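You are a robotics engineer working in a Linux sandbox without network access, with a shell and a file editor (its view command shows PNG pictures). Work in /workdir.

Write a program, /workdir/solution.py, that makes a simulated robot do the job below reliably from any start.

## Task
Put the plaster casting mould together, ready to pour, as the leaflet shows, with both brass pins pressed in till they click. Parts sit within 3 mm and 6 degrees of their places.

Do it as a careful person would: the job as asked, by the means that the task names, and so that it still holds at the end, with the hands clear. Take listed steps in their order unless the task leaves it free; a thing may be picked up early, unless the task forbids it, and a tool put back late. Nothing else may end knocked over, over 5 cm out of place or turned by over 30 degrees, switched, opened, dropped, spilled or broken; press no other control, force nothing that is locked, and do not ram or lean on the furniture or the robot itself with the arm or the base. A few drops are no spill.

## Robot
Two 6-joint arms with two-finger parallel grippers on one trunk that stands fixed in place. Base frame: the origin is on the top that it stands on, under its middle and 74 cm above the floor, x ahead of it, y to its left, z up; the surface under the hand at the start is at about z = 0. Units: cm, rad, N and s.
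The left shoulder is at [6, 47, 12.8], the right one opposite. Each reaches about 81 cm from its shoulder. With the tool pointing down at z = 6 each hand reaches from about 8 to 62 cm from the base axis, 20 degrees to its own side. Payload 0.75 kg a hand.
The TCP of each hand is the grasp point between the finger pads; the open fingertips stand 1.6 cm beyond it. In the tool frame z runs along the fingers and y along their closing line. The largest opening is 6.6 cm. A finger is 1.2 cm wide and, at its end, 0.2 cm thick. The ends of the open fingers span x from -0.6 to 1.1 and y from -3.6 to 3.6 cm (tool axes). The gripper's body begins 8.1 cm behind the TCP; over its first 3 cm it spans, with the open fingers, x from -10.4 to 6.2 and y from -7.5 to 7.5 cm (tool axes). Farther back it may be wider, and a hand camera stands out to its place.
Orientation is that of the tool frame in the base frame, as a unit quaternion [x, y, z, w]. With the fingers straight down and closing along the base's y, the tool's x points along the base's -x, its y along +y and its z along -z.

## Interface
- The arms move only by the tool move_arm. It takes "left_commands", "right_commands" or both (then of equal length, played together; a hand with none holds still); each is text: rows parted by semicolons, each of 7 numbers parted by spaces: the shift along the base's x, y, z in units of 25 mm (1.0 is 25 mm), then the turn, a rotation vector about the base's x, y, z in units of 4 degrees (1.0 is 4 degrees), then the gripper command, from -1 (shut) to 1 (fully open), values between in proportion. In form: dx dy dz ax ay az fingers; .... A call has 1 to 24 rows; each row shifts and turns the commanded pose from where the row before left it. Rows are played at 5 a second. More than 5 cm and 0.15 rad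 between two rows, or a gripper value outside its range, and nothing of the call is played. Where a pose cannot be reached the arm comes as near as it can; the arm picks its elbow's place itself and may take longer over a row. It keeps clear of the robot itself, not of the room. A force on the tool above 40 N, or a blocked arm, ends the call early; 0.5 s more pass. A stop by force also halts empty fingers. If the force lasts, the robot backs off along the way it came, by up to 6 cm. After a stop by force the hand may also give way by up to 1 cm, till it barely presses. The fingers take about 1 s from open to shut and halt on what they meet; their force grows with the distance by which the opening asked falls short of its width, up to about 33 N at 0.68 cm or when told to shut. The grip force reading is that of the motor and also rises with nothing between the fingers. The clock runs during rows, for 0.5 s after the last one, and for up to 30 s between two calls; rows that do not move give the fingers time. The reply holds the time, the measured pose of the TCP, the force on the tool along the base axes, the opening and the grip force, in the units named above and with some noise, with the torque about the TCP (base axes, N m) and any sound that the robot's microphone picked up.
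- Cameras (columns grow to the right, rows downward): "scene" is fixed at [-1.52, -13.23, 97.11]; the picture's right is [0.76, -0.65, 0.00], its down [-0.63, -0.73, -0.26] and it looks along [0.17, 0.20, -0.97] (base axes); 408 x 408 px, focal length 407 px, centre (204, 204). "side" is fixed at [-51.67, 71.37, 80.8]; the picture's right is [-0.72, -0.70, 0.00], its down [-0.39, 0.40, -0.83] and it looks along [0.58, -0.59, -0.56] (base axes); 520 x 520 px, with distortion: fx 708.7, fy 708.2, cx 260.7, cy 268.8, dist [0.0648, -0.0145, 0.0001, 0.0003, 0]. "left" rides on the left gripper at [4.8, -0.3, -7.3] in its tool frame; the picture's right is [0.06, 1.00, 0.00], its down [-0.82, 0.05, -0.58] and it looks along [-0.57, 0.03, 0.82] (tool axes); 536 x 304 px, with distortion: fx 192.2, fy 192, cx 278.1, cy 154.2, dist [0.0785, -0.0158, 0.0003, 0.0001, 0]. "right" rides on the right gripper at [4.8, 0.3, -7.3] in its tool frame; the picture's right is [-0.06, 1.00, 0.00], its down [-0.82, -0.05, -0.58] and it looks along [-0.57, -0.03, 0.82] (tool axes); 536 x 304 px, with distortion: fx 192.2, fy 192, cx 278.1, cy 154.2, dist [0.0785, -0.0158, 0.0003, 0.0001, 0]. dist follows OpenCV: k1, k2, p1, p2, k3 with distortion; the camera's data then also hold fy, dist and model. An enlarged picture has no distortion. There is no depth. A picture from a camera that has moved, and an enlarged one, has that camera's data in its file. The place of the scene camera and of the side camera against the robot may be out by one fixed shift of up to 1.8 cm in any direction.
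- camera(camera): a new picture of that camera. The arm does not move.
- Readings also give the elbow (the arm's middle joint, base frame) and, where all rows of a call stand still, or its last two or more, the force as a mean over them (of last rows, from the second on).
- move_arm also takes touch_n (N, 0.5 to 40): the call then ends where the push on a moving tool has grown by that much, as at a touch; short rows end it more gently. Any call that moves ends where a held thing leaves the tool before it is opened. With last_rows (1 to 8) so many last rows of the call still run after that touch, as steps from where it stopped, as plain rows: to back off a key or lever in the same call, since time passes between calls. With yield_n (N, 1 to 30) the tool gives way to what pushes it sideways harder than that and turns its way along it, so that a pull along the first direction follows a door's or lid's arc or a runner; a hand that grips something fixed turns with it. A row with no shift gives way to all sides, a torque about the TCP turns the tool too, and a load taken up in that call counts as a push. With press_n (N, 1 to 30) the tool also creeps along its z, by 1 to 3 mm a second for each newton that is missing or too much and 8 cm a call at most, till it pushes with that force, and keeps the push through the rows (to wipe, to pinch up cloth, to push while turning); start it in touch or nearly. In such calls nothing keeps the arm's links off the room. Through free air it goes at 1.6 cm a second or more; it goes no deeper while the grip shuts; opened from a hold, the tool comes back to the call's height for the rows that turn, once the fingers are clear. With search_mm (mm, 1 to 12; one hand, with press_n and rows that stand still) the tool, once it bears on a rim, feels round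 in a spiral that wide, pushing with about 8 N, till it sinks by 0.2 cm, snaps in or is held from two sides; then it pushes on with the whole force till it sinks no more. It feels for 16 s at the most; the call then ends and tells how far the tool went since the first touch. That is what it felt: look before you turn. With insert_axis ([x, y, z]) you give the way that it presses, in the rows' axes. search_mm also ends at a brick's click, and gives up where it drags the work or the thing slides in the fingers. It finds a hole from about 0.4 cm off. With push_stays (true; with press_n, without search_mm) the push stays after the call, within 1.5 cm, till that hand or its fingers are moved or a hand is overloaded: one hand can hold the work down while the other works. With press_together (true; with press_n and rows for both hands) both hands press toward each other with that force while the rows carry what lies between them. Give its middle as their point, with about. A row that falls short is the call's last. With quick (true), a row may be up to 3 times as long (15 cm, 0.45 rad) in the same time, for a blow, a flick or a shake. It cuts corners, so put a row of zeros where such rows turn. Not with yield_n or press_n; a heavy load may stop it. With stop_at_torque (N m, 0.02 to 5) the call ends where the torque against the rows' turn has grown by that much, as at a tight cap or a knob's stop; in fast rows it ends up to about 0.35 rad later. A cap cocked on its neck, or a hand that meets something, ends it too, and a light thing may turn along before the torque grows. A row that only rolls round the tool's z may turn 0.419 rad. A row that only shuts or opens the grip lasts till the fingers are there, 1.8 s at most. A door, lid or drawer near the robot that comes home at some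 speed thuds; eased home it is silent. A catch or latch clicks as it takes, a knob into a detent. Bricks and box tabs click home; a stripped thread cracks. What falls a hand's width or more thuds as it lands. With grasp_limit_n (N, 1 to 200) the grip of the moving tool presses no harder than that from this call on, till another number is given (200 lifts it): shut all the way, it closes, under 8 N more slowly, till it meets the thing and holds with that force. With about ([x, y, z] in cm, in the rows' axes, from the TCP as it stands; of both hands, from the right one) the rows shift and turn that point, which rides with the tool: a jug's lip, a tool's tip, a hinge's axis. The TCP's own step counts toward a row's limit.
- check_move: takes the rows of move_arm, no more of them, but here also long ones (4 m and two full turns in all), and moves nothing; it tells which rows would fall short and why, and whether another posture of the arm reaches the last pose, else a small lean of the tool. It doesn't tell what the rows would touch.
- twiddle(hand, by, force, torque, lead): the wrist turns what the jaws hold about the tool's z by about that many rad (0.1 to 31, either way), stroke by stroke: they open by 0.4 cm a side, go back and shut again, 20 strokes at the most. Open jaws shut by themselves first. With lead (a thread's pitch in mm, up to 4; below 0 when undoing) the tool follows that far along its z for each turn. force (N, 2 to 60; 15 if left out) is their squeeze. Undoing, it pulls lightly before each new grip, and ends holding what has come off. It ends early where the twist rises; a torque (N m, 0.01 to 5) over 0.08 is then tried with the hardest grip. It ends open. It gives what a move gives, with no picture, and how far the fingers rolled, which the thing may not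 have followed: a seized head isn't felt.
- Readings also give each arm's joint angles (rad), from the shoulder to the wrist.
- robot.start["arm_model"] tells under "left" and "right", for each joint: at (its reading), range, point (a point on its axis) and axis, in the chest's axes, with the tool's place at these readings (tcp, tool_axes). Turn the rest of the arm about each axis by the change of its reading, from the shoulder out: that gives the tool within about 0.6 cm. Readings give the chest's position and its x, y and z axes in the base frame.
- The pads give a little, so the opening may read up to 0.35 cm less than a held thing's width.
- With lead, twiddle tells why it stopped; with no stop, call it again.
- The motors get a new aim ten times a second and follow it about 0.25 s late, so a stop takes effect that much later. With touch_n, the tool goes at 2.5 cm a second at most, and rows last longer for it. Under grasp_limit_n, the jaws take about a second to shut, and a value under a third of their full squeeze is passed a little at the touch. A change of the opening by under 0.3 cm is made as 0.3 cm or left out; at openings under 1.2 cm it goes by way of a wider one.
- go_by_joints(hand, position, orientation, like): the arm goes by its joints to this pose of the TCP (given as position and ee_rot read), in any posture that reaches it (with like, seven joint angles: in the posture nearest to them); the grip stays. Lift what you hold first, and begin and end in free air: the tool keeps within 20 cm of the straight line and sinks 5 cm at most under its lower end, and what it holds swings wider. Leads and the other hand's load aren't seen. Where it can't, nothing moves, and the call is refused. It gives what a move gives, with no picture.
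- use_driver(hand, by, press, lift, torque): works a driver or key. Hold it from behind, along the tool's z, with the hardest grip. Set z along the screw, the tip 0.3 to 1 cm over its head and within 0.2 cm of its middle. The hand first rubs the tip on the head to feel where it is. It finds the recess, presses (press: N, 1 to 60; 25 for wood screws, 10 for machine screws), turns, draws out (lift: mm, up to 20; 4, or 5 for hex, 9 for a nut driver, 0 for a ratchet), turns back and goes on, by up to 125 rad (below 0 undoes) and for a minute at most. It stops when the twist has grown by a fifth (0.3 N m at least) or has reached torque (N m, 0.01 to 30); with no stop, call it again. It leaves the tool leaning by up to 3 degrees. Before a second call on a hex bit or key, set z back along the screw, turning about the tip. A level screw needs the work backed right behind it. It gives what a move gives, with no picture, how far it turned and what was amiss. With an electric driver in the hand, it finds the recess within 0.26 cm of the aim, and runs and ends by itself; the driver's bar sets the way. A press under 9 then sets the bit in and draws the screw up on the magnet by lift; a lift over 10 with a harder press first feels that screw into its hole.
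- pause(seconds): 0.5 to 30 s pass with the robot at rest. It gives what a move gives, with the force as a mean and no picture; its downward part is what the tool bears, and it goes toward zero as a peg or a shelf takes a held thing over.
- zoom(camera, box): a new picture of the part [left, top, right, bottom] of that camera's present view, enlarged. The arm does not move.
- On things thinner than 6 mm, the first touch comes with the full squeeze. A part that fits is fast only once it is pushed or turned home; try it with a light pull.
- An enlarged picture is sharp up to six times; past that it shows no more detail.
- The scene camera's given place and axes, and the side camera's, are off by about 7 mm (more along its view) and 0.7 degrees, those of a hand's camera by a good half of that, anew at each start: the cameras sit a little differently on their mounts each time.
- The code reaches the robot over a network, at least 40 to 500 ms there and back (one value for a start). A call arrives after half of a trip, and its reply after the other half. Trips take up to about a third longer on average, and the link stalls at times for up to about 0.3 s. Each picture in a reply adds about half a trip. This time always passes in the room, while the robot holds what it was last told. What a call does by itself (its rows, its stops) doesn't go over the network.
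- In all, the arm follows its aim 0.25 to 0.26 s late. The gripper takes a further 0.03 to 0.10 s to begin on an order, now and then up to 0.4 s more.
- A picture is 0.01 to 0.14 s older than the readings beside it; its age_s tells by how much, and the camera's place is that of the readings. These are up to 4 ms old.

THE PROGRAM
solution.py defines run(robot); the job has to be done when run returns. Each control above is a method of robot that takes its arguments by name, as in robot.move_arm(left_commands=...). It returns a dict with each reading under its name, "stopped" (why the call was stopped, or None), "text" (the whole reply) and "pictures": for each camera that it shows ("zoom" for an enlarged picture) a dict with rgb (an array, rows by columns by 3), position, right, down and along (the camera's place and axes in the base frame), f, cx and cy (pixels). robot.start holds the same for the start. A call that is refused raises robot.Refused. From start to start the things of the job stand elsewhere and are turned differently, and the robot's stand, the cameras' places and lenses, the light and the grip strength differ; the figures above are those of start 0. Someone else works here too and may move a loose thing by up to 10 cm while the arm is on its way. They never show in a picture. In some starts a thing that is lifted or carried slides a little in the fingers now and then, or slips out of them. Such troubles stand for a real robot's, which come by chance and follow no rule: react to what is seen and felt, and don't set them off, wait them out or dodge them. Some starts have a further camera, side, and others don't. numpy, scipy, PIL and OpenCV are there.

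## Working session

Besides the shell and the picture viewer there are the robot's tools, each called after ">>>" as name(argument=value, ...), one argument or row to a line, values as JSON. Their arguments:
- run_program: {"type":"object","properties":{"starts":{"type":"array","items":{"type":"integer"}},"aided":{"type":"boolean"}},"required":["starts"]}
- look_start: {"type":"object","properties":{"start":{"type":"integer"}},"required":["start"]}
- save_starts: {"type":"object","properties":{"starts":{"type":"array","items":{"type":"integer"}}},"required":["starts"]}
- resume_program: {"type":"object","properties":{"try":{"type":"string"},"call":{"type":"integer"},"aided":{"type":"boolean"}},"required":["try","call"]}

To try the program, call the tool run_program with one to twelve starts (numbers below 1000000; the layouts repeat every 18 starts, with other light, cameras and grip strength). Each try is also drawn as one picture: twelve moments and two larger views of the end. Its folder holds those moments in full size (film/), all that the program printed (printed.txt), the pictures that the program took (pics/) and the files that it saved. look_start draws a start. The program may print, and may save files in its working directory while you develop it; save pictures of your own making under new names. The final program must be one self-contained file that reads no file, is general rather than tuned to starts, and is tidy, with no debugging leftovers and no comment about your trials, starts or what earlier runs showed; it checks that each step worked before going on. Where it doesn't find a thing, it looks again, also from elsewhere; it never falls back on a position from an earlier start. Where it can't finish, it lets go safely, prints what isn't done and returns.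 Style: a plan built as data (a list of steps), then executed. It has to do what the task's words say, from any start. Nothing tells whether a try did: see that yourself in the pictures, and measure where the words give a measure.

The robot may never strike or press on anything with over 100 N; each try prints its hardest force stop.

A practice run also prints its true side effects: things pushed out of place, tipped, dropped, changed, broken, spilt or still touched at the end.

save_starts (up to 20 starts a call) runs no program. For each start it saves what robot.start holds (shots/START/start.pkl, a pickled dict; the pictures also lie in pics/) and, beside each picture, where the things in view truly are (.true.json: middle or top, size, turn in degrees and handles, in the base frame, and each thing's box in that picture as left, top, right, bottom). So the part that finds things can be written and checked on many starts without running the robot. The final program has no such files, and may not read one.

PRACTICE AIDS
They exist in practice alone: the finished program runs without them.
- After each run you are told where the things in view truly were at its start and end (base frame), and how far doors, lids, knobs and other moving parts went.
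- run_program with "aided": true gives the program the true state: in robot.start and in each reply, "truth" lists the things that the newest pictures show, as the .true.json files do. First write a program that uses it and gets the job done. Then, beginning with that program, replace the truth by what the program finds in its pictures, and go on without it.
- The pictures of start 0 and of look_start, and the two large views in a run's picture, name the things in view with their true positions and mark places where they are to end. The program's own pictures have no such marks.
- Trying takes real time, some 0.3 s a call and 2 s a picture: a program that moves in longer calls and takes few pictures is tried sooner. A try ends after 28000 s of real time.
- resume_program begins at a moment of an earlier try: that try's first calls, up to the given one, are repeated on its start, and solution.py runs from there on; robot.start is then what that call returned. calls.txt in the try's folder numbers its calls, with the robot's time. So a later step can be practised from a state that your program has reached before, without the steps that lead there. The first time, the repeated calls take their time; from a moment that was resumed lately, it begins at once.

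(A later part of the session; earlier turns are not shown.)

```bash
cd /workdir; cat src/70_skills.py src/80_main.py
```

```text
# ------------------------------------------------------------------ what the hands do

NUDGES = 0.12 * np.array([(0, 0, 0), (0, 0, 0), (1, 1, 0), (-1, -1, 0), (1, -1, 0), (-1, 1, 0)])


class Worker:
    def __init__(self, world):
        self.world = world

    def space(self, arm, without=()):
        return Space(arm, Terrain(self.world.obstacles(without)), slack=0.018 if arm.held else 0.0)

    # -------------------------------------------------------------- getting about

    def park(self, arm):
        if np.abs(arm.q - PARKED).max() > 0.2:
            arm.follow(self.space(arm).route(PARKED))

    def travel(self, arm, pose, opening=None):
        """Take a hand to a pose. To have an opening there, its fingers shut before it goes, or open afterwards."""
        for other in self.world.arms:
            if other is not arm:
                self.park(other)
        if opening is not None and opening < arm.width:
            arm.set_jaws(opening)
        arm.follow(self.space(arm).route(arm.readings_at(pose)))
        if opening is not None:
            arm.set_jaws(opening)

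    def get_ready(self):
        """Take both arms up above all things, and aside."""
        for arm in self.world.arms:
            arm.take_over(max(33 - arm.pose[2, 3], 1.0))
            arm.follow([np.r_[arm.q[0], PARKED[1:5], arm.q[5]], PARKED])

    def get_clear(self, arm):
        """Bring a hand out into free air and set down what it still holds."""
        if arm.held:
            arm.send([], rest=4)
            if not self.still_holds(arm):
                self.world.forget(arm.held)
                arm.held = None
        if self.space(arm).least_room(arm.q) < 2:
            ways = [Z] if arm.held else [-arm.pose[:3, 2], unit(Z - arm.pose[:3, 2]), Z]
            for pose in (shift(distance * way) @ arm.pose for distance in (4, 2) for way in ways):
                if posture_room(arm.readings_at(pose), JOINT_ENDS) > 0.01:
                    arm.glide(pose, pace=0.3)
                    break
        if arm.astray:
            arm.take_over(1.0)
        if arm.held:
            self.set_down(arm)

    # -------------------------------------------------------------- looking

    def view_of(self, arm, thing, distance, earlier, along=(0, 0, 0)):
        """A hand's picture of a thing from where it shows well, unlike some earlier postures, rather along an axis."""
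        poses, costs = self.space(arm).viewpoints(thing.middle, distance)
        postures = arm.readings_at(poses)
        costs += 0.2 * np.linalg.norm(postures - arm.q, axis=1)
        costs -= 14 * np.abs(unit((poses @ arm.camera.local)[:, :3, 3] - thing.middle) @ along)
        for q in earlier:
            costs += 4 * np.exp(-np.linalg.norm((postures - q) * (2, 2, 2, 1, 1, 0.7), axis=1))
        for k in np.flatnonzero(np.isfinite(costs)):
            costs[k] -= 8 * self.world.share_seen(arm.camera.lens, poses[k] @ arm.camera.local, thing)
        if np.isfinite(costs.min()):
            self.travel(arm, poses[costs.argmin()], WIDEST)
        earlier.append(arm.q)
        return arm.camera.picture()

    def calibrate(self, arm):
        """Learn an arm's errors by looking at the foot from postures that differ."""
        world, good = self.world, 0
        with world.belief.on_trial():
            for _ in range(7):
                view = self.view_of(arm, world.foot, 28 - 2.5 * good, arm.outlooks)
                world.observe_fingers(arm, view)
                good += bool(world.observe(arm.camera, view, world.foot, enough=0.68 - 0.01 * len(arm.outlooks)))
                if good > 1:
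                    world.review(arm.camera, view, without=[world.foot])
                if good == 4:
                    arm.calibrated = True
                    return
            raise Trouble(f"the {arm.name} hand does not make out the foot")

    def hand_views(self):
        """Pictures from the hands: of the mould, and then first of places that the camera overhead cannot see."""
        world, scene = self.world, self.world.fixed[0]
        if any(thing.goal for thing in world.things):
            for arm in world.arms:
                yield arm, self.view_of(arm, world.foot, 26, [])
        spots = moved(world.board.pose, grid(np.arange(-42, 43, 1.5), np.arange(-21, 22, 1.5), [1.5]))
        spots = spots[world.obstacles()[map_cells(spots)] < 2]
        unseen = np.where(in_sight(scene.current(scene.lens), spots, world.screens(scene)), 0.05, 1.0)
        for mirage in world.mirages[-2:]:
            unseen[np.linalg.norm((spots - mirage.middle)[:, :2], axis=1) < 4] = 10
        near = np.linalg.norm(spots[:, None] - spots, axis=2) < 9
        for _ in range(10):
            spot, options = spots[np.argmax(near @ unseen)], []
            for arm in world.arms:
                poses, costs = self.space(arm).viewpoints(spot, 26)
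                for pose in poses[costs < min(costs.min() + 1.5, 6)]:
                    lens = View(arm.camera.lens.rgb, pose @ arm.camera.local, arm.camera.lens.f, arm.camera.lens.centre)
                    seen = np.linalg.norm(spots - lens.eye, axis=1) < 36
                    seen[seen] = in_sight(lens, spots[seen], [(*thing.item, 0.5) for thing in world.things
                                                              if thing.kind is not BOARD])
                    options.append((unseen @ seen, arm, pose, seen))
            unseen[np.linalg.norm(spots - spot, axis=1) < 9] *= 0.5
            if options:
                _, arm, pose, seen = max(options, key=lambda option: option[0])
                unseen[seen] *= 0.03
                self.travel(arm, pose, WIDEST)
                yield arm, arm.camera.picture()

    def survey(self, from_scratch):
        """Bring what is known of all things up to date with the fixed cameras."""
        world = self.world
        for arm in world.arms:
            self.park(arm)
        if from_scratch:
            world.doubt_all()
        for camera in world.fixed:
            view = camera.mosaic()
            for thing in world.review(camera, view):
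                if camera is world.fixed[0]:
                    world.forget(thing)
            for kind in world.missing():
                world.find(camera, view, kind)
            if camera is world.fixed[0] and camera.white is not None:
                world.map_cloth(camera, view)
            if not world.missing():
                break
        if {BOARD, FOOT} & set(world.missing()):
            raise Trouble("the foot on its board is not to be seen")

    def shows(self, arm, thing, earlier):
        """Whether a thing is borne out from a new side."""
        view = self.view_of(arm, thing, 17, earlier)
        return self.world.refit(arm.camera, view, thing, AT_REST)

    def nearest_first(self, thing):
        return sorted(self.world.arms, key=lambda arm: np.linalg.norm(arm.shoulder - thing.middle))

    def make_sure(self, thing):
        """Look at a thing from the side till it is clear which way round it lies."""
        for arm in self.nearest_first(thing):
            earlier = []
            while thing.ambiguous and len(earlier) < 2:
                view = self.view_of(arm, thing, 17, earlier, along=thing.pose[:3, :3] @ thing.kind.telling)
                if self.world.refit(arm.camera, view, thing, AT_REST) is False:
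                    self.lose(thing)
                self.world.tell_apart(arm.camera, view, thing)
        thing.ambiguous = False

    def look_again(self, thing):
        if not self.shows(self.nearest_first(thing)[0], thing, thing.outlooks):
            self.lose(thing)

    def lose(self, thing):
        if self.world.look([thing], self.world.fixed) != [False]:
            self.world.mirages.append(thing)
        self.world.forget(thing)
        raise Trouble(f"the {thing.kind.name} is not where it was thought to be")

    def search(self, kinds):
        """Look with the hands for things that the fixed cameras do not show."""
        world = self.world
        for arm, view in self.hand_views():
            world.review(arm.camera, view)
            known = list(world.things)
            for kind in world.missing():
                world.find(arm.camera, view, kind)
            for thing in [thing for thing in world.things if thing not in known]:
                if not self.shows(arm, thing, [arm.q]):
                    world.forget(thing)
            if not kinds & set(world.missing()):
                return

    # -------------------------------------------------------------- picking up

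    def confirm(self, arm, thing, opening):
        """Look closely at a thing that is about to be taken, and at its neighbours."""
        world, view, stand = self.world, arm.camera.picture(), arm.pose
        is_there = world.refit(arm.camera, view, thing, AT_REST)
        for other in world.review(arm.camera, view, without=[thing]):
            verdict = world.look([other], world.fixed)[0]
            if verdict is False or (verdict is None and not other.doubted):
                other.doubted = True
                raise Trouble(f"the {other.kind.name} seems to have been moved")
        if is_there is None and (is_there := self.shows(arm, thing, [arm.q])):
            self.travel(arm, stand, opening)
        if not is_there:
            self.lose(thing)
        if thing.bottom < BOARD_TOP + 1:
            world.rest(thing)

    def pick(self, transfer):
        """Take a part and lift it. Does nothing if a close look shows that the grasp has to be chosen anew."""
        thing, arm, grasp, kind = transfer.thing, transfer.arm, transfer.grasp, transfer.thing.kind
        thing.displace(transfer.variant)

        def cost():
            return self.space(arm, [thing]).rate_handling(thing.pose[None] @ grasp.pose, grasp.width, grasp.opening)[0]

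        planned = cost()
        arm.tried.append(thing.pose @ grasp.pose)
        self.travel(arm, backed(thing.pose @ grasp.pose, STAND_OFF), grasp.opening)
        self.confirm(arm, thing, grasp.opening)
        if cost() > planned + 1.5:
            return
        arm.settle(backed(thing.pose @ grasp.pose, 2.4), within=0.15)
        if self.world.look([thing], [arm.camera]) == [False]:
            raise Trouble(f"the {kind.name} has gone from under the hand")
        arm.settle(backed(thing.pose @ grasp.pose, 1.2), within=0.09)
        way = (thing.pose @ grasp.pose - arm.pose)[:3, 3]
        blocked = arm.push(unit(way), np.linalg.norm(way), limit=7) < np.linalg.norm(way) - 0.7
        if not blocked:
            arm.push(-Z, kind.feel_down, limit=4)
            arm.set_jaws(0)
        if blocked or not -0.5 < arm.width - grasp.width < 0.35:
            arm.set_jaws(max(grasp.opening, arm.width + 0.4 * (not blocked)))
            raise Trouble(f"the fingers did not get the {kind.name}")
        arm.held, arm.grasp, thing.goal, thing.match = thing, grasp, None, 1.0
        thing.ride_on(arm)
        thing.loosen(spread((0.05, 0.2, 0.05), (0.06, 0.04, 0.06)), arm.pose @ shift(TIP))
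        self.lift(arm)

    def lift(self, arm):
        """Raise the part just taken. If it is seen to have slid in the fingers, it goes back to be taken anew."""
        thing = arm.held
        pinched = moved(inverse(thing.local), TIP)
        arm.glide(raised(arm.pose, LIFT), pace=0.3)
        if not self.sees_held(arm, arm.camera.picture()) or np.linalg.norm(moved(thing.local, pinched) - TIP) > 0.7:
            if self.still_holds(arm):
                self.lower_and_leave(arm, LIFT + 0.3)
            raise Trouble(f"the {thing.kind.name} has slid in the {arm.name} hand")

    @staticmethod
    def still_holds(arm):
        return arm.width > min(0.6 * arm.grasp.width, 1.5)

    def sees_held(self, arm, view):
        """See how the part lies in the fingers. Tells whether it is still there."""
        thing, pinch = arm.held, inverse(arm.held.local) @ shift(TIP)
        return self.still_holds(arm) and self.world.refit(arm.camera, view, thing, IN_FINGERS, at=pinch,
                                                          ceiling=thing.match + 0.04) is not False

    def drag(self, thing, arm, touch, way):
        """Draw a part along by the shut fingertips on its top."""
        point = inverse(touch)[:3, 3]
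        self.travel(arm, shift(thing.top + 3.5 * Z) @ touch, 0.0)
        self.world.look([self.world.foot, thing], [arm.camera])
        arm.settle(shift(thing.top + 0.4 * Z) @ touch, 0.08, point)
        arm.push(-Z, 0.7, 4, point)
        gone = arm.push(unit(way), np.linalg.norm(way), 9, point, bearing=4)
        thing.local, thing.shunts = shift(gone * unit(way)) @ thing.local, thing.shunts + 1
        thing.may_have_moved((0.5, 0.5, 0.05), (0.02, 0.02, 0.15))
        arm.glide(raised(arm.pose, 2.0), pace=0.2)
        self.look_again(thing)

    # -------------------------------------------------------------- putting down

    @staticmethod
    def hold(arm):
        return Grasp(inverse(arm.held.local), arm.grasp.width, 0.0)

    def sight(self, arm, goal, cameras=()):
        """Look at the held part and at what is to take it."""
        world, view = self.world, arm.camera.picture()
        if not self.sees_held(arm, view):
            raise Trouble(f"the {goal.step.name} has slipped in the {arm.name} hand")
        if world.observe(arm.camera, view, goal.foot) is False and world.look([goal.foot], world.fixed) != [True]:
            raise Trouble("the foot is not where it was thought to be")
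        for thing in world.things:
            if thing.goal:
                world.observe(arm.camera, view, thing)
        world.look([goal.foot, *goal.bearers, arm.held], cameras)

    def put(self, arm, goal):
        """Bring the held part over its place, lower it in, let go and see how it sits."""
        thing, step = arm.held, goal.step
        costs = self.space(arm).rate_goal(step.kind, [self.hold(arm)], goal)[..., 0]
        if not np.isfinite(costs.min()):
            raise Trouble(f"the {step.name} cannot be put in as it is held")
        drop, variant = best_index(costs)
        drop, aside = step.drops[drop], goal.pose[:3, :3] @ step.aside
        thing.displace(inverse(variants(step.kind)[variant]))

        def over(height, offset):
            return shift(height * Z + offset) @ goal.pose @ inverse(thing.local)

        def lower(limit):
            """Go down to where the part may be let go; gives the height that is left."""
            height = (thing.pose - goal.pose)[2, 3]
            return height - arm.push(-Z, height - drop + 0.5 * (drop == 0), limit, thing.local[:3, 3])

        arm.tried.append(over(drop, 0))
        self.travel(arm, over(step.rise, aside))
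        goal.foot.may_have_moved((0.03, 0.03, 0.003), (0.0005, 0.0005, 0.004))
        self.sight(arm, goal, self.world.fixed)
        arm.settle(over(step.rise, 0.6 * aside), 0.25, thing.local[:3, 3])
        for nudge in NUDGES:
            for height, offset, within in ((0.8, 0.3 * aside, 0.12), (0.35, nudge, 0.08)):
                arm.settle(over(step.entry + height, offset), within, thing.local[:3, 3])
                self.sight(arm, goal)
            arm.settle(over(step.entry + 0.35, nudge), 0.055, thing.local[:3, 3])
            left = lower(5)
            if left < max(drop + 0.25, step.entry - 0.35):
                break
            arm.glide(raised(arm.pose, 0.8), pace=0.2)
        else:
            raise Trouble(f"the {step.name} does not go in")
        if left > drop + 0.4:
            lower(10)
        thing.goal, thing.presses = goal, 0
        self.let_go(arm, goal.foot)
        self.inspect(arm, thing)

    def set_down(self, arm, stops=()):
        """Lower the held part onto the board by feel: at one of some stops, or else wherever and however it can be."""
        thing = arm.held
        for poses in (np.reshape(stops, (-1, 4, 4)), resting_places(self.world, thing),
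                      resting_places(self.world, thing, rests=[(-thing.pose[2, :3], ALL_ROUND)])):
            costs = self.space(arm).rate_grasps(thing.kind, [self.hold(arm)], poses)
            if np.isfinite(costs).any():
                break
        else:
            raise Trouble(f"there is no room to set the {thing.kind.name} down")
        place, variant, _ = best_index(costs + np.linspace(0, 1, len(costs))[:, None, None])
        tool = poses[place] @ variants(thing.kind)[variant] @ inverse(thing.local)
        self.travel(arm, raised(tool, LIFT))
        arm.settle(raised(tool, 1.8), within=0.2)
        self.lower_and_leave(arm, 3.0)
        thing.shunts += 1

    def lower_and_leave(self, arm, depth):
        thing = arm.held
        arm.push(-Z, depth, limit=4)
        self.let_go(arm, None)
        thing.may_have_moved(0.15, 0.04)
        self.world.rest(thing)

    def let_go(self, arm, base):
        thing, arm.held = arm.held, None
        thing.ride_on(base)
        arm.set_jaws(max(arm.grasp.opening, arm.width + 0.8))
        arm.glide(backed(arm.pose, 2), pace=0.2)
        arm.glide(backed(arm.pose, STAND_OFF - 2))

    def inspect(self, arm, thing):
        """See where a part has come to rest after the hand has left it."""
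        world, foot, earlier = self.world, thing.goal.foot, []
        left_at, home = thing.local, inverse(foot.pose) @ thing.goal.pose
        likely = raised(home, thing.goal.step.drops[0])
        for attempt in range(3):
            thing.local = likely
            if attempt or world.share_seen(arm.camera.lens, arm.camera.pose, thing) < 0.45 \
                    or self.space(arm).rooms(arm.q, np.array(WIDEST))[0] < 0.5:
                thing.local = blend(likely, left_at, 0.3)
                view = self.view_of(arm, thing, 17, earlier)
                thing.local = likely
            else:
                arm.set_jaws(WIDEST)
                view = arm.camera.picture()
            world.review(arm.camera, view, without=[thing])
            if world.refit(arm.camera, view, thing, SEATED, [left_at, blend(likely, left_at, 0.5)]):
                if world.has_toppled(arm.camera, view, thing.kind, thing.pose, [thing]):
                    break
                world.look([foot, thing], world.fixed)
                if thing.local[2, 3] > home[2, 3] - 0.3:
                    return
        world.forget(thing)
        raise Trouble(f"the {thing.kind.name} has not stayed where it was put")

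    def press(self, thing):
        """Push a part home from above with the shut fingertips, and draw it into place if it slides.

        A pin that gives no click counts as home only once a further press feels it to be.
        """
        world, goal = self.world, thing.goal
        top = Z * thing.kind.shape.corners[:, 2].max()
        travel = max((thing.pose - goal.pose)[2, 3], 0.0)
        cost, arm, touch = plan_touch(world, thing, moved(thing.pose, top) + np.outer((0, -travel, 1.5, 3.5), Z))
        point, thing.presses = inverse(touch)[:3, 3], thing.presses + 1
        if not np.isfinite(cost):
            return

        def over(height):
            return shift(moved(thing.pose, top) + height * Z) @ touch

        self.travel(arm, over(3.5), 0.0)
        if world.look([goal.foot, thing], [arm.camera])[1] is False:
            return self.inspect(arm, thing)
        clicks = arm.clicks
        arm.settle(over(0.4), 0.08, point)
        if arm.clicks == clicks:
            arm.push(-Z, travel + 1.1, goal.step.press, point)
        felt = (moved(arm.pose, point) - moved(goal.pose, top))[2]
        thing.clicked = goal.step.clicks and (arm.clicks > clicks or (abs(felt) < 0.25 and thing.presses > 1))
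        if thing.clicked:
            thing.fix(goal.step.place)
            thing.may_have_moved(0.05, 0.02)
        elif felt < -0.55:
            world.forget(thing)
            raise Trouble(f"the fingertips did not meet the {thing.kind.name}")
        else:
            thing.displace(shift(0, 0, max(felt, 0.0) - travel))
        if goal.step.slides:
            way = (moved(goal.pose, top) - moved(thing.pose, top)) * (1, 1, 0)
            arm.push(unit(way), np.linalg.norm(way), 7, point, bearing=5)
        arm.glide(raised(arm.pose, 1.0), pace=0.2)
        arm.glide(over(3.5))
        if not thing.clicked:
            self.inspect(arm, thing)


# ------------------------------------------------------------------ the job

def on_foot(x, y, z, heading=0.0):
    return turn(Z * heading) @ shift(x, y, FOOT_TOP + z)


PIN_FIT = dict(entry=1.4, rise=3.2, drops=(0.5, 0.85), press=33, clicks=True)
HALF_FIT = dict(entry=2.6, rise=4.4, aside=(1.3, 0, 0))
CLAMP_FIT = dict(entry=3.25, rise=5.8, drops=(0.0, 0.8, 1.6, 2.4), aside=(0, 0.5, 0), rests_on=HALF, press=15,
                 slides=True)

PLAN = [
    Step("first pin", PIN, on_foot(PIN_SPACING, 0, -1.4), **PIN_FIT),
    Step("second pin", PIN, on_foot(PIN_SPACING, 0, -1.4, np.pi), **PIN_FIT),
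    Step("first half", HALF, on_foot(0, 0, 0), **HALF_FIT),
    Step("second half", HALF, on_foot(0, 0, 0, np.pi), **HALF_FIT),
    Step("first clamp", CLAMP, on_foot(0, 5.15, 1.75), **CLAMP_FIT),
    Step("second clamp", CLAMP, on_foot(0, 5.15, 1.75, np.pi), **CLAMP_FIT),
    Step("collar", COLLAR, on_foot(0, 0, 9.55), entry=0.65, rise=2.45, rests_on=HALF),
    Step("funnel", FUNNEL, on_foot(0, 0, 10.75), entry=2.0, rise=3.8, rests_on=COLLAR),
]

ALLOWED = np.array([0.3, 6 * DEG])
AIMED_AT, PUT_UP_WITH = 0.7, 1.4        # shares of what is allowed: at first, and where nothing more can be done
MOST_MOVES, MOST_TRIES, MOST_REPEATS = 80, 4, 8


def misfit(kind, pose, place):
    """How far a part's middle is from where it belongs, and by how much it is turned."""
    distance = np.linalg.norm(moved(pose, kind.shape.centre) - moved(place, kind.shape.centre))
    twins = pose @ np.array(kind.twins)
    if kind.is_round:
        return np.array([distance, angle_between(twins[:, :3, 2], place[:3, 2]).min()])
    return np.array([distance, np.linalg.norm(rotvec_of(inverse(place) @ twins), axis=1).min()])


class Job:
    def __init__(self, robot, plan):
        self.plan, self.setbacks = plan, (Trouble, robot.Refused, ValueError, LookupError, cv2.error)
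        self.world = World(robot, [(step.kind, step.place) for step in plan])
        self.worker = Worker(self.world)
        self.tries, self.shares = dict.fromkeys(plan, 0), dict.fromkeys(plan, AIMED_AT)

    def fitted(self, step):
        return next((thing for thing in self.world.things if thing.goal and thing.goal.step is step), None)

    def goal(self, step):
        return Goal(step, self.world.foot, [thing for thing in self.world.all_of(step.rests_on) if thing.goal])

    def is_built_on(self, step):
        return not step.slides and any(self.fitted(later) for later in self.plan[self.plan.index(step):]
                                       if later.kind is not step.kind)

    def is_done(self, step, share):
        """Whether a step's part sits right, to within a share of what is allowed."""
        thing = self.fitted(step)
        if thing is None:
            return False
        if step.clicks:
            return thing.clicked or self.is_built_on(step)
        return np.all(misfit(step.kind, thing.local, step.place) < share * ALLOWED)

    def left_to_do(self):
        return [step for step in self.plan if not self.is_done(step, self.shares[step])]

    def take_stock(self, from_scratch):
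        """Free the hands, find all things anew, and see which of them are in their places."""
        world, worker = self.world, self.worker
        for arm in world.arms:
            worker.get_clear(arm)
        worker.survey(from_scratch)
        for arm in world.arms[::-1]:
            if not arm.calibrated:
                worker.calibrate(arm)
        if set(world.missing()) & set(PARTS):
            worker.search(set(world.missing()) & set(PARTS))
        for step in self.plan:
            for thing in world.all_of(step.kind):
                near = np.all(misfit(step.kind, thing.pose, world.foot.pose @ step.place) < ALLOWED)
                if near and not thing.goal and not self.fitted(step):
                    thing.displace(min(variants(step.kind),
                                       key=lambda variant: gap(thing.pose @ variant, world.foot.pose @ step.place)[1]))
                    thing.goal = self.goal(step)
                    thing.ride_on(world.foot)

    def bring(self, step):
        """Carry a loose part to a step's place or to where it can be taken better, or else out of the way."""
        world, worker, goal = self.world, self.worker, self.goal(step)
        loose = [thing for thing in world.loose_parts() if thing.kind is step.kind]
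        if not loose:
            raise Trouble(f"the {step.name} is not to be found")
        strays = [thing for thing in world.loose_parts() if world.is_over_foot(thing)]
        for thing in loose + strays:
            worker.make_sure(thing)
        transfers = [plan_transfer(world, thing, None, resting_places(world, thing))
                     for thing in strays if thing not in loose]
        transfers.append(plan_move(world, [thing for thing in loose if thing in strays] or loose, goal))
        transfer = next((transfer for transfer in transfers if np.isfinite(transfer.cost)), None)
        if transfer is None:
            for thing in loose:
                worker.look_again(thing)
                if thing.shunts < MOST_REPEATS and (drag := plan_drag(world, thing)):
                    return worker.drag(thing, *drag)
            raise Trouble(f"no way was found to bring the {step.name}")
        worker.pick(transfer)
        if transfer.arm.held and not len(transfer.stops):
            self.tries[step], self.shares[step] = self.tries[step] + 1, AIMED_AT
            worker.put(transfer.arm, goal)
        elif transfer.arm.held:
            worker.set_down(transfer.arm, transfer.stops)

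    def can_press(self, step, thing):
        offset = (thing.pose - thing.goal.pose)[:3, 3]
        near = np.linalg.norm(offset[:2]) < (0.7 if step.slides else 0.4)
        return (step.press and near and misfit(step.kind, thing.local, step.place)[1] < 12 * DEG
                and (step.clicks or step.slides or offset[2] > 0.15) and thing.presses < (4 if step.clicks else 3))

    def can_redo(self, step, thing):
        is_fast = step.clicks and (thing.local - step.place)[2, 3] < 0.28
        if is_fast or self.tries[step] >= (2 if self.is_done(step, 0.9) else MOST_TRIES):
            return False
        return np.isfinite(plan_delivery(self.world, [thing], thing.goal).cost)

    def advance(self, step):
        """Make one move toward getting a step done."""
        thing = self.fitted(step)
        if thing is None:
            self.bring(step)
        elif not self.is_built_on(step) and self.can_press(step, thing):
            self.worker.press(thing)
        elif not self.is_built_on(step) and self.can_redo(step, thing):
            thing.goal = None
            thing.ride_on(None)
        elif self.shares[step] < PUT_UP_WITH:
            self.shares[step] = PUT_UP_WITH
        else:
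            raise GiveUp(f"the {step.name} cannot be made to sit right")

    def carry_out(self):
        """Work through the plan in its order, taking stock after any trouble and before calling it done.

        A trouble that keeps coming back casts doubt on all that has been learnt.
        """
        self.worker.get_ready()
        up_to_date, troubles, repeats = False, [], 0
        for _ in range(MOST_MOVES):
            try:
                if not up_to_date or not self.left_to_do():
                    self.take_stock(from_scratch=repeats == MOST_REPEATS // 2)
                    up_to_date, repeats = True, 0
                    if not self.left_to_do():
                        return
                step = self.left_to_do()[0]
                for earlier in self.plan[:self.plan.index(step)]:
                    self.shares[earlier] = max(self.shares[earlier], 1.0)
                self.advance(step)
            except self.setbacks as trouble:
                troubles.append(str(trouble))
                up_to_date, repeats = False, troubles.count(troubles[-1])
                if repeats > MOST_REPEATS:
                    raise GiveUp(trouble) from trouble
                print(f"Looking afresh, since {trouble}")

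    def withdraw(self):
        """Leave nothing in the hands, and the hands clear of everything."""
        for arm in self.world.arms:
            try:
                self.worker.get_clear(arm)
                self.worker.park(arm)
            except self.setbacks as trouble:
                print(f"The {arm.name} arm stays where it is: {trouble}")


def run(robot):
    job = Job(robot, PLAN)
    try:
        job.carry_out()
    except (GiveUp, *job.setbacks) as reason:
        print(f"Giving up: {reason}")
    job.withdraw()
    left = [step.name for step in PLAN if not job.is_done(step, 1.0)]
    print(f"Not done: {', '.join(left)}" if left else "The mould is together and ready to pour.")
```

```bash
cd /workdir; cat src/40_arm.py src/60_planner.py
```

```text
# ------------------------------------------------------------------ what is known of where things are

class Trouble(Exception):
    """Something did not go as meant."""


class GiveUp(Exception):
    """Going on would do more harm than good."""


def carry_twist(pose):
    """The matrix that takes a twist in a frame's own axes to one about the origin."""
    rot = pose[:3, :3]
    return np.block([[rot, np.cross(pose[:3, 3], rot.T).T], [np.zeros((3, 3)), rot]])


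class Belief:
    """One Kalman filter over the errors of all cameras, joints and things, six to a node."""

    def __init__(self):
        self.nodes, self.covariance = [], np.zeros((0, 0))

    def add(self, node, covariance):
        node.belief, node.slot, node.prior = self, slice(6 * len(self.nodes), 6 * len(self.nodes) + 6), covariance
        self.nodes.append(node)
        self.covariance = np.pad(self.covariance, (0, 6))
        self.covariance[node.slot, node.slot] = covariance
        return node

    def slopes(self, node, about, seen_from=None):
        """How the errors twist a node about a point, relative to another node or to the room."""
        slopes = np.zeros((6, len(self.covariance)))
        for sign, link in ((1, node), (-1, seen_from)):
            while link is not None:
                slopes[:, link.slot] += sign * link.twists()
                link = link.parent
        return carry_twist(shift(-np.asarray(about))) @ slopes

    def doubt(self, slopes):
        return slopes @ self.covariance @ slopes.T

    def restate(self, node, slopes):
        """Let a node's errors be from now on these sums of the present ones."""
        change = np.eye(len(self.covariance))
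        change[node.slot] = slopes
        self.covariance = change @ self.covariance @ change.T

    def absorb(self, slopes, before, mean, after):
        """Take in that a quantity, with covariance `before`, has turned out as `mean` with covariance `after`."""
        gain = self.covariance @ slopes.T @ np.linalg.inv(before)
        self.covariance -= gain @ (before - after) @ gain.T
        self.covariance = (self.covariance + self.covariance.T) / 2
        for node in self.nodes:
            node.correct(gain[node.slot] @ mean)

    @contextmanager
    def on_trial(self):
        """Take back all that has been learnt meanwhile if trouble shows it to be unsound."""
        covariance, states = self.covariance.copy(), [(node, getattr(node, node.state)) for node in self.nodes]
        try:
            yield
        except Trouble:
            self.covariance = covariance
            for node, state in states:
                setattr(node, node.state, state)
            raise

    def measure(self, slopes, values, noise):
        noise = np.diag(np.broadcast_to(noise, len(values)) ** 2.0)
        self.absorb(slopes, self.doubt(slopes) + noise, values, np.zeros_like(noise))


class Node:
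    """A frame whose pose is estimated, in the room or riding on a parent."""
    state = "local"

    def __init__(self, local, parent=None):
        self.local, self.parent = local, parent

    @property
    def pose(self):
        return self.local if self.parent is None else self.parent.pose @ self.local

    def twists(self):
        return carry_twist(self.pose)

    def correct(self, error):
        self.local = self.local @ twisted(error, np.zeros(3))

    def loosen(self, covariance, at):
        """Allow that it has moved by a twist about the origin of frame `at`, in that frame's axes."""
        into = carry_twist(inverse(self.pose) @ at)
        self.belief.covariance[self.slot, self.slot] += into @ covariance @ into.T

    def ride_on(self, parent):
        pose = self.pose
        self.belief.restate(self, carry_twist(inverse(pose)) @ self.belief.slopes(self, np.zeros(3), parent))
        self.parent, self.local = parent, pose if parent is None else inverse(parent.pose) @ pose

    def fix(self, local):
        """Take the frame to be at a pose on its parent for certain."""
        self.belief.restate(self, np.zeros((6, len(self.belief.covariance))))
        self.local = local

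    def displace(self, motion):
        """Move the frame by a known motion in its own axes."""
        self.belief.restate(self, carry_twist(inverse(motion)) @ np.eye(len(self.belief.covariance))[self.slot])
        self.local = self.local @ motion


# ------------------------------------------------------------------ the arms

JOINT_AXES = (2, 1, 1, 2, 1, 2)
JOINT_STEPS = np.array([(0, 0, 0), (0, 0, 0), (5.955, 0, 30), (0, 0, 20), (0, 0, 10), (0, 0, 20)])
JOINT_RANGE = np.array([(-1.05, 1.32), (-1.2, 1.15), (0.5, 2.95), (-2.95, 2.95), (0.28, 2.12), (-2.97, 2.97)])
JOINT_ENDS = np.array([(-1.1, 1.36), (-1.25, 1.19), (0.34, 3.0), (-3.0, 3.0), (0.18, 2.16), (-3.01, 3.01)])
PARKED = np.array([-0.45, 0.0, 1.2, 0.0, 1.94, -0.45])
PLAY = np.array([5, 11, 7, 1.6, 1.6, 3]) * 1e-3
SAG = np.array([0, -15, -9, 0, 0, 0]) * 1e-3
STIFFNESS = np.array([70, 220, 200, 35, 70, 10]) * 100.0


class Arm:
    """An arm with soft joints. `q` is what its motors read, `aim` what they are told, `offsets` their errors.

    `leads` tells how far its aim must lead each joint before it moves, backward and forward.
    """
    state, parent = "offsets", None

    def __init__(self, robot, name):
        self.robot, self.name = robot, name
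        side = 1 if name == "right" else -1
        self.signs = np.array([side, 1, 1, side, 1, side])
        self.shoulder = np.array([6, -47 * side, 12.8])
        self.offsets, self.leads, self.ways = np.zeros(6), SAG + np.outer((-1, 1), PLAY), np.zeros(6)
        self.jaws, self.held, self.grasp, self.clicks = 1.0, None, None, 0
        self.calibrated, self.astray = False, False
        self.tried, self.barred, self.outlooks, self.tips = [], [], [], []
        self.read(robot.start)
        self.aim = self.q

    def frames(self, q):
        """The frame after each joint; the last one is the tool's."""
        angles = q * self.signs
        frames, pose = [], shift(self.shoulder)
        for k, axis in enumerate(JOINT_AXES):
            step = np.tile(shift(JOINT_STEPS[k]), angles.shape[:-1] + (1, 1))
            a, b = (axis + 1) % 3, (axis + 2) % 3
            step[..., a, a] = step[..., b, b] = np.cos(angles[..., k])
            step[..., b, a] = np.sin(angles[..., k])
            step[..., a, b] = -step[..., b, a]
            pose = pose @ step
            frames.append(pose)
        return frames

    def solve(self, poses):
        """The joint angles that put the tool at poses."""
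        wrist = poses[..., :3, 3] - 20 * poses[..., :3, 2] - self.shoulder
        upper, crook = np.hypot(5.955, 30), np.arctan2(5.955, 30)
        bend = np.arccos(np.clip((np.sum(wrist ** 2, -1) - upper ** 2 - 900) / (60 * upper), -1, 1))
        lean = (np.arctan2(np.hypot(wrist[..., 0], wrist[..., 1]), wrist[..., 2])
                - np.arctan2(30 * np.sin(bend), upper + 30 * np.cos(bend)))
        q = np.zeros(poses.shape[:-2] + (6,))
        q[..., 0] = np.arctan2(wrist[..., 1], wrist[..., 0]) * self.signs[0]
        q[..., 1], q[..., 2] = lean - crook, bend + crook
        rot = inverse(self.frames(q)[2]) @ poses
        q[..., 3] = np.arctan2(rot[..., 1, 2], rot[..., 0, 2]) * self.signs[3]
        q[..., 4] = np.arccos(np.clip(rot[..., 2, 2], -1, 1))
        q[..., 5] = np.arctan2(rot[..., 2, 1], -rot[..., 2, 0]) * self.signs[5]
        return q

    def readings_at(self, poses):
        return self.solve(poses) - self.offsets

    def pose_at(self, q):
        return self.frames(q + self.offsets)[5]

    @property
    def pose(self):
        return self.pose_at(self.q)

    def twists(self):
        frames = self.frames(self.q + self.offsets)
        return np.array([carry_twist(f)[:, 3 + axis] for f, axis in zip(frames, JOINT_AXES)]).T * self.signs

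    def correct(self, error):
        self.offsets = self.offsets + error

    def loosen(self, angles):
        self.belief.covariance[self.slot, self.slot] += np.diag(np.broadcast_to(angles, 6) ** 2)

    def fingers(self, shapes):
        return [(shape, self.pose @ shift(0, side * self.width / 2, 0)) for shape, side in zip(shapes, SIDES)]

    def read(self, reply):
        pose = self.frames(np.delete(reply[f"{self.name}_joint angles"], 2))[5]
        pose[:3, 3] = reply[f"{self.name}_position"]
        self.q, self.width = self.solve(pose), reply[f"{self.name}_gripper_width"]
        self.force = np.array(reply.get(f"{self.name}_mean force", reply[f"{self.name}_ft_force"]))
        self.clicks += any(sound in reply["text"] for sound in ("click", "snap"))

    def send(self, aims, rest=2):
        """Play a row for each of the joint aims, then some that stand still."""
        aims = np.array([self.aim, *aims])
        legs = [np.linspace(a, b, 2 + int(size / 1.35))[1:] for a, b, size in zip(aims, aims[1:], self.row_sizes(aims))]
        aims = np.vstack([aims[:1], *legs, np.tile(aims[-1], (rest, 1))])
        self.loosen(np.sqrt(np.abs(np.diff(aims, axis=0)).sum()) * np.array([4, 4, 4, 8, 8, 8]) * 1e-4)
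        while len(aims) > 1:
            poses = self.frames(aims[:25])[5]
            rows = np.c_[np.diff(poses[:, :3, 3], axis=0) / 2.5, rotvec_of(poses[1:] @ inverse(poses[:-1])) / (4 * DEG)]
            text = ";".join(" ".join(f"{value:.5f}" for value in (*row, self.jaws)) for row in rows)
            reply = self.robot.move_arm(**{f"{self.name}_commands": text})
            self.read(reply)
            self.aim, aims = aims[len(rows)], aims[24:]
            fell_short = "out of reach" in reply["text"] or np.abs(self.aim - self.q).max() > 0.25
            if reply["stopped"] or fell_short:
                self.aim, self.astray = self.q, True
                self.barred += [self.q] * (not reply["stopped"])
                raise Trouble(f"the {self.name} arm was stopped: {reply['stopped'] or 'it fell short'}")

    def row_sizes(self, q):
        """How many rows at full pace it takes from each posture to the next."""
        poses = self.frames(q)[5]
        cosines = (np.sum(poses[1:, :3, :3] * poses[:-1, :3, :3], axis=(1, 2)) - 1) / 2
        return np.max([np.linalg.norm(np.diff(poses[:, :3, 3], axis=0), axis=1) / 3.2,
                       np.arccos(np.clip(cosines, -1, 1)) / 0.1, np.abs(np.diff(q, axis=0)).max(1) / 0.12], axis=0)

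    def paced(self, corners, pace):
        """Joint angles, one set a row, along straight legs between corners, starting and ending gently."""
        fine = np.vstack([np.linspace(a, b, 20) for a, b in zip(corners[:-1], corners[1:])])
        covered = np.r_[0, np.cumsum(self.row_sizes(fine))] / pace
        rows = np.arange(int(covered[-1]) + 1 + 2 * (covered[-1] > 1))
        shares = np.cumsum(np.minimum(np.minimum(rows + 1, len(rows) - rows), 3))
        return np.array([np.interp(shares / shares[-1] * covered[-1], covered, joint) for joint in fine.T]).T

    def follow(self, corners, pace=1.0):
        """Pass through joint readings in free air, and learn from the end how far the aims must lead."""
        start, anchor, ways, aims = self.q, self.q, np.zeros(6), []
        for q in self.paced([start, *corners], pace):
            going = np.abs(q - anchor) > 0.0007
            ways, anchor = np.where(going, np.sign(q - anchor), ways), np.where(going, q, anchor)
            aims.append(q + self.lead(ways))
        self.send(aims)
        error, went = self.aim - self.q - self.lead(ways), self.q - start
        if np.abs(went).max() > 0.15:
            self.leads += error * (ways != 0)
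        else:
            self.leads += [ways < 0, ways > 0] * np.where(went * ways > 0.001, 0.6, 1.0) * error
        play = np.clip((self.leads[1] - self.leads[0]) / 2, 0.3 * PLAY, 2 * PLAY)
        self.leads = np.clip(self.leads.mean(0), SAG - 0.03, SAG + 0.03) + np.outer((-1, 1), play)
        self.ways = np.where(ways != 0, ways, self.ways)

    def lead(self, ways):
        """By how much the aims must lead the joints to move them in these directions, or to leave them at rest."""
        return np.select([ways < 0, ways > 0], self.leads, np.clip(self.aim - self.q, *self.leads))

    def glide(self, pose, pace=0.5):
        """Move the tool along a straight line."""
        start = self.pose
        shares = np.linspace(0, 1, 2 + int(gap(start, pose)[0]))[1:]
        corners = self.readings_at(np.array([blend(start, pose, share) for share in shares]))
        if np.abs(np.diff([self.q, *corners], axis=0)).max() > 0.5 or posture_room(corners, JOINT_ENDS).min() < 0:
            self.barred.append(self.q)
            raise Trouble(f"the {self.name} arm cannot go straight there")
        self.follow(corners, pace)

    def slopes_at(self, point):
        """How each joint shifts and turns a point that rides on the tool."""
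        return carry_twist(shift(-moved(self.pose, point))) @ self.twists()

    def settle(self, pose, within, point=TIP):
        """Bring the tool to a pose, trimming with as few joints as will do, since each that moves may overshoot."""
        leads, distances = self.leads.copy(), []
        if gap(pose, self.pose)[0] > 0.3 or gap(pose, self.pose)[1] > 0.03:
            self.glide(pose)
        weights = 1 / np.array([within, within, 1.5 * within, *[0.008 + within / 15] * 3])
        for _ in range(8):
            miss = weights * np.r_[moved(pose, point) - moved(self.pose, point), rotvec_of(pose @ inverse(self.pose))]
            if miss @ miss < 1.5:
                return
            distances.append(np.linalg.norm(miss[:3] / weights[:3]))
            if len(distances) > 3 and min(distances[-3:]) > max(0.4, 2 * within):
                self.leads = leads
                self.ease()
                raise Trouble(f"something is in the way of the {self.name} hand")
            slopes, used = weights[:, None] * self.slopes_at(point), grid(*[(0, 1)] * 6)[1:]
            steps = np.linalg.pinv(slopes * used[:, None]) @ miss
            risks = used * np.where(steps * self.ways > 0, 0.0006, 0.0016) * np.linalg.norm(slopes, axis=0)
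            misses = np.sum((steps @ slopes.T - miss) ** 2 + risks ** 2, axis=1)
            if misses.min() > 0.9 * miss @ miss:
                return
            self.follow([self.q + steps[misses.argmin()]])

    def push(self, way, depth, limit, point=TIP, bearing=0.0):
        """Go along a direction by `depth`, or till a click, or till a force of `limit` gets the tool no farther.

        It bears down meanwhile with a force of `bearing`, tells how far it went, and leaves the arm at ease.
        """
        start, first, gone, force, clicks = self.pose, self.q, 0.0, 0.0, self.clicks
        ways = self.readings_at(shift(min(depth, 1.0) * way) @ start) - first
        lead, slopes = self.lead(ways * (np.abs(ways) > 0.001)), self.slopes_at(point)[:3]
        notch = np.clip(0.25 / np.linalg.norm(slopes @ (way @ slopes / STIFFNESS)), limit / 11, 3.0)
        while gone < depth - 0.07 and force <= limit and self.clicks == clicks and np.linalg.norm(self.force) < 34:
< truncated lines 306-360 >
...     # whether it can be drawn into place where it sits


@dataclass
class Goal:
    """Where a step's part is to go: halfway between its place and where the parts that bear it would have it."""
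    step: Step
    foot: Thing
    bearers: list

    @property
    def pose(self):
        spot = self.step.place[:3, 3]
        slips = [moved(thing.local @ inverse(thing.goal.step.place), spot) - spot for thing in self.bearers]
        return self.foot.pose @ shift(np.mean(slips or [0 * spot], axis=0) * (0.5, 0.5, 0)) @ self.step.place


def raised(pose, height):
    return shift(0, 0, height) @ pose


def backed(pose, distance):
    return pose @ shift(0, 0, -distance)


def variants(kind):
    """The motions that leave a part looking the same."""
    spins = SPIN * np.arange(round(ALL_ROUND / SPIN) if kind.is_round else 1)
    return np.array([twin @ turn(Z * spin) for twin in kind.twins for spin in spins])


def crowding(room, wanted):
    return np.where(room > -0.15, np.maximum(1 - room / wanted, 0) ** 2, np.inf)


class Space:
    """The room that an arm has among the things as they lie. A cost is infinite where a move cannot be made.

    `slack` lets the joints pass their working ranges by a little, for a part that is in the hand already.
    """

    def __init__(self, arm, terrain, slack=0.0):
        self.arm, self.terrain, self.slack = arm, terrain, slack

    def rooms(self, q, openings):
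        """The least room round the fingers, and round the rest of the arm, in each posture."""
        frames = self.arm.frames(q + self.arm.offsets)
        finger = FINGER_POINTS + np.multiply.outer(openings / 2, Y)[..., None, :]
        fingers = moved(frames[5], np.concatenate([finger, finger * (1, -1, 1)], -2))
        body = [(self.terrain.room(moved(frames[k], balls[:, :3])) - balls[:, 3]).min(-1)
                for k, balls in ARM_BALLS.items()]
        return self.terrain.room(fingers + TIP_LEEWAY).min(-1), np.min(body, axis=0)

    def rate(self, stages):
        """The cost of passing through stages, each a stack of tool poses with the openings of the fingers."""
        cost = np.where(stages[0][0][..., 2, 2] < 0.2, 0.0, np.inf)
        postures = np.zeros((len(stages), *cost.shape, 6))
        for q, (poses, _) in zip(postures, stages):
            live = np.isfinite(cost)
            q[live] = self.arm.readings_at(poses[live])
            sound = (posture_room(q) > -self.slack) & (np.abs(q - postures[0]).max(-1) < 1)
            cost[~sound] = np.inf
        for q, (_, openings) in zip(postures, stages):
            live = np.isfinite(cost)
            fingers, body = self.rooms(q[live], np.broadcast_to(openings, cost.shape)[live])
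            cost[live] = np.maximum(cost[live], 5 * crowding(fingers, 0.55) + 6 * crowding(body, 1.8))
        refused = sum(12 * np.exp(-np.sum((postures - q) ** 2, axis=-1) / 0.25 ** 2) for q in self.arm.barred)
        return cost + np.max(strain(postures) + refused, axis=0)

    def rate_handling(self, tools, widths, openings, rise=LIFT):
        """The cost of coming along the fingers to tool poses, shutting and rising; or of the reverse."""
        return self.rate([(backed(tools, back), openings) for back in (0, 1.5, 3, STAND_OFF)]
                         + [(raised(tools, up), widths) for up in (rise / 2, rise)])

    def rate_grasps(self, kind, grasps, poses, rise=LIFT):
        """The cost of handling a part at poses, for each of its variants and each grasp; more if tried before."""
        tools = (poses[..., None, :, :] @ variants(kind))[..., None, :, :] @ np.array([g.pose for g in grasps])
        widths, openings = np.array([(g.width, g.opening) for g in grasps]).T
        repeats = sum(2.5 * np.exp(-np.sum((tools - tried)[..., :3, :] ** 2 * (3, 3, 3, 0.2), axis=(-1, -2)))
                      for tried in self.arm.tried)
        return self.rate_handling(tools, widths, openings, rise) + 0.4 * np.maximum(-tools[..., 2, 0], 0) + repeats

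    def rate_stops(self, kind, stops):
        """The same for the best variant at each of many stops."""
        batches = [stops[k:k + 16] for k in range(0, len(stops), 16)]
        return np.vstack([self.rate_grasps(kind, kind.grasps, batch).min(1) for batch in batches])

    def rate_goal(self, kind, grasps, goal):
        """The same at a goal, for each height from which the part is let go."""
        return np.array([self.rate_grasps(kind, grasps, raised(goal.pose, drop), goal.step.rise - drop) + 0.8 * drop
                         for drop in goal.step.drops])

    def viewpoints(self, point, distance):
        """Tool poses from which the hand's camera has a point before it, with their costs."""
        ahead = moved(self.arm.camera.local, distance * unit((0, -0.3, 1)))
        angles = grid(np.arange(0, 360, 20), np.arange(-40, 61, 20))
        poses = np.array([shift(point) @ turn(Z * heading) @ turn(Y * lean) @ DOWN @ shift(-ahead)
                          for heading, lean in angles * DEG])
        return poses, self.rate([(poses, WIDEST), (raised(poses, -2.5), WIDEST)]) + 2.0 * (angles[:, 1] < -30)

    def least_room(self, q):
        arm = self.arm
        fingers, body = self.rooms(q, np.array(arm.width))
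        if arm.held is None:
            return np.minimum(fingers, body)
        skin = arm.held.kind.shape.points
        load = moved(arm.pose_at(q), moved(arm.held.local, skin[::1 + len(skin) // 80]))
        return np.min([fingers, body, self.terrain.room(load).min(-1)], axis=0)

    def route(self, goal):
        """Joint readings to pass through on a clear way to a posture, with as wide a berth as can be had."""
        arm, dice, ends = self.arm, np.random.default_rng(0), np.array([self.arm.q, goal])
        poses, rooms = arm.pose_at(ends), self.least_room(ends)
        if rooms[1] < -0.4:
            raise Trouble(f"the {arm.name} hand has no room where it is to go")
        higher = arm.readings_at(np.vstack([raised(poses, up) for up in (3, 7, 13)]))
        anchors = np.vstack([ends, higher[posture_room(higher) > 0]])
        a, b = dice.choice(anchors, (2, 240))
        strays = dice.normal((0, -0.7, -0.4, 0, 0, 0), (1, 1, 1, 0.5, 1, 0.5), a.shape) * dice.uniform(0, 0.5, (240, 1))
        stations = np.clip(a + (b - a) * np.clip(dice.uniform(-0.4, 1.4, a.shape), 0, 1) + strays, *JOINT_RANGE.T)

        def is_clear(q):
            away = np.linalg.norm(arm.pose_at(q)[:, None, :3, 3] - poses[:, :3, 3], axis=2)
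            wanted = np.min(np.minimum(rooms, 0.7 * rooms) - 0.1 + 0.07 * berth * away, axis=1)
            return self.least_room(q) >= np.minimum(wanted, berth)

        for berth in (2.4, 1.4, 0.7):
            inner = np.vstack([anchors[2:], stations])
            path = shortest_path(np.vstack([ends, inner[is_clear(inner)]]), is_clear)
            if path is not None:
                return path
        raise Trouble(f"the {arm.name} arm has no clear way")


def shortest_path(stations, is_clear):
    """The stations to pass from the first to the second, trying straight legs between them as they are needed."""
    lengths = np.linalg.norm((stations[:, None] - stations) * (1, 1, 1, 0.4, 0.5, 0.2), axis=2)
    lengths, tried = lengths + LEG_COST, set()
    for _ in range(1200):
        distances, toward = dijkstra(lengths, indices=1, return_predecessors=True)
        if np.isinf(distances[0]):
            break
        path = [0]
        while path[-1] != 1:
            path.append(toward[path[-1]])
        for i, j in set(zip(path[:-1], path[1:])) - tried:
            tried.add((i, j))
            a, b = stations[[i, j]]
            if not is_clear(np.linspace(a, b, 2 + int(30 * np.abs(b - a).max()))).all():
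                lengths[i, j] = lengths[j, i] = np.inf
        if np.isfinite(lengths[path[:-1], path[1:]]).all():
            return stations[path[1:]]
    return None


def strain(q):
    """The cost of postures near the ends of the joints' ranges, stretched far, or with a straight wrist."""
    return (2.5 * crowding(posture_room(q), 0.06) + 1.5 * np.maximum(1 - (q[..., 2] - 0.5) / 0.5, 0) ** 2
            + 1.5 * np.maximum(1 - (q[..., 4] - 0.28) / 0.4, 0) ** 2)


def best_index(costs):
    return np.unravel_index(np.argmin(costs), costs.shape)


@dataclass
class Transfer:
    """One carry of a part: by which arm and grasp, on which variant of it, and to which stops if not to its place."""
    cost: float
    thing: Thing
    arm: Arm
    variant: np.ndarray
    grasp: Grasp
    stops: np.ndarray = ()


def resting_places(world, thing, dense=False, ignoring=(), rests=None):
    """Poses on free parts of the board, some way apart, where a part can be set down between two carries."""
    kind, poses, (spacing, step) = thing.kind, [], (4.0, 20 * DEG) if dense else (9.0, 30 * DEG)
    free = np.abs(world.obstacles([thing, *ignoring]) - BOARD_TOP) < 0.4
    room = CELL * cv2.distanceTransform(free.astype(np.uint8), cv2.DIST_L2, 3)
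    spots = moved(world.board.pose, grid(np.arange(-33, 34), np.arange(-12, 13), [BOARD_TOP]))
    for lying in resting_poses(kind, rests or kind.rests[:kind.steady], step):
        rooms = room[map_cells(spots[:, None] + moved(lying, np.vstack([kind.shape.corners, kind.shape.inner])))].min(1)
        while rooms.max() > (0.7 if kind is HALF else 2.0):
            spot = spots[rooms.argmax()]
            poses.append(shift(spot) @ lying)
            rooms[np.linalg.norm(spots - spot, axis=1) < spacing] = 0
    return np.reshape(poses, (-1, 4, 4))


def plan_transfer(world, thing, goal, stops=(), ignoring=()):
    """The best next carry of a part: straight to its goal or by way of some stops; with no goal, just to a stop."""
    kind, terrain = thing.kind, Terrain(world.obstacles([thing, *ignoring]))
    spaces, flaws = [Space(arm, terrain) for arm in world.arms], np.array([g.cost for g in kind.grasps])
    take = np.array([space.rate_grasps(kind, kind.grasps, thing.pose) for space in spaces]) + flaws
    give = np.full_like(take[:, 0], np.inf)
    if goal:
        give = np.array([space.rate_goal(kind, kind.grasps, goal).min(axis=(0, 1)) for space in spaces])
    onward = give
    if len(stops) and np.isfinite(take).any():
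        there = np.array([space.rate_stops(kind, stops) for space in spaces])
        for _ in range(2):
            beyond = (there + flaws + onward[:, None]).min(axis=(0, 2))[:, None] if goal else 0.0
            via = there + RELAY_COST + beyond
            onward = np.minimum(give, via.min(1))
    total = take + onward[:, None]
    hand, variant, grasp = best_index(total)
    transfer = Transfer(total.min(), thing, world.arms[hand], variants(kind)[variant], kind.grasps[grasp])
    if onward[hand, grasp] < give[hand, grasp]:
        costs = via[hand, :, grasp]
        transfer.stops = stops[np.argsort(costs)[:np.sum(costs < costs.min() + 1.0)]]
    return transfer


def cheapest(transfers):
    return min(transfers, key=lambda transfer: transfer.cost)


def plan_delivery(world, things, goal, ignoring=()):
    """The best next carry of any of some parts toward a goal, with ever more stops to choose from till it is good."""
    best = cheapest(plan_transfer(world, thing, goal, (), ignoring) for thing in things)
    for dense, good in ((False, 1.3 * RELAY_COST), (True, 3 * RELAY_COST)):
        if best.cost > good:
            best = cheapest(plan_transfer(world, thing, goal, resting_places(world, thing, dense, ignoring), ignoring)
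                            for thing in things)
    return best


def plan_move(world, things, goal):
    """The best next carry for a goal: that of one of the parts meant for it, or of another that is in their way."""
    best = plan_delivery(world, things, goal)
    others = world.loose_parts()
    ideal = best if best.cost < 2.5 * RELAY_COST else plan_delivery(world, things, goal, others)
    if ideal.cost >= best.cost - RELAY_COST:
        return best
    sites = np.array([moved(pose, ideal.thing.kind.shape.centre)
                      for pose in (ideal.thing.pose, goal.pose, *ideal.stops[:1])])
    for other in others:
        distance = np.linalg.norm(sites - other.middle, axis=1).min()
        if other is not ideal.thing and distance < 16:
            stops = resting_places(world, other)
            away = np.linalg.norm(moved(stops, other.kind.shape.centre[None]) - sites, axis=2).min(1)
            clearing = plan_transfer(world, other, None, stops[away > 26])
            if clearing.cost > 2 * RELAY_COST:
                clearing = plan_transfer(world, other, None, stops[away > 18])
            clearing.cost += (min(plan_delivery(world, [ideal.thing], goal, [other]).cost, 100 + distance)
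                              + RELAY_COST * other.shunts)
            best = cheapest([best, clearing])
    return best


def fingertips_down(heading, roll, pitch):
    """A pose of the shut fingers in which their lowest spot is at the origin."""
    tool = turn(Z * heading) @ turn((roll, pitch, 0)) @ DOWN
    return tool @ shift(X * np.clip(4 * tool[2, 0], -0.4, 0.4) - TIP)


TOUCHES = np.array([fingertips_down(*angles) for angles in
                    grid(np.arange(0, 360, 15), np.arange(-15, 16, 5), np.arange(-35, 36, 5)) * DEG])


def plan_touch(world, thing, spots):
    """The best way for shut fingertips to pass through spots on and over a thing: its cost, the arm and the touch."""
    terrain, stages = Terrain(world.obstacles([thing])), [(shift(spot) @ TOUCHES, 0.0) for spot in spots]
    costs = np.array([Space(arm, terrain).rate(stages) + 25 * (1 + TOUCHES[:, 2, 2])
                      + 0.15 * np.linalg.norm(arm.readings_at(stages[0][0]) - arm.q, axis=1) for arm in world.arms])
    hand, touch = best_index(costs)
    return costs.min(), world.arms[hand], TOUCHES[touch]


def plan_drag(world, thing):
    """The best way to draw a low part to where it is easier to take: the arm, the touch and the shift; or None."""
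    kind, heights = thing.kind, world.obstacles([thing])
    spaces, options = [Space(arm, Terrain(heights)) for arm in world.arms], []

    def hardship(way):
        return min(space.rate_grasps(kind, kind.grasps, shift(way) @ thing.pose).min() for space in spaces)

    rolls = kind.is_round and abs(thing.pose[2, 2]) < 0.5
    headings = np.outer(SIDES, unit(thing.pose[:3, 2] * (1, 1, 0))) if rolls else ring(1, 0, sides=8)
    for way in (distance * heading for distance in (2, 4, 7, 10) for heading in headings):
        track = moved(thing.pose, kind.shape.inner) + np.linspace(0, way, 12)[:, None]
        if np.mean(heights[map_cells(track)] > track[..., 2]) < 0.05 and hardship(way) < hardship(0 * way) - 2:
            cost, arm, touch = plan_touch(world, thing, thing.top + np.array([0 * Z, 3.5 * Z, way, way + 2 * Z]))
            options.append((cost + hardship(way) + 0.4 * np.linalg.norm(way), (arm, touch, way)))
    cost, drag = min(options, key=lambda option: option[0], default=(np.inf, None))
    return drag if np.isfinite(cost) and thing.top[2] - thing.bottom < 3.5 else None
```

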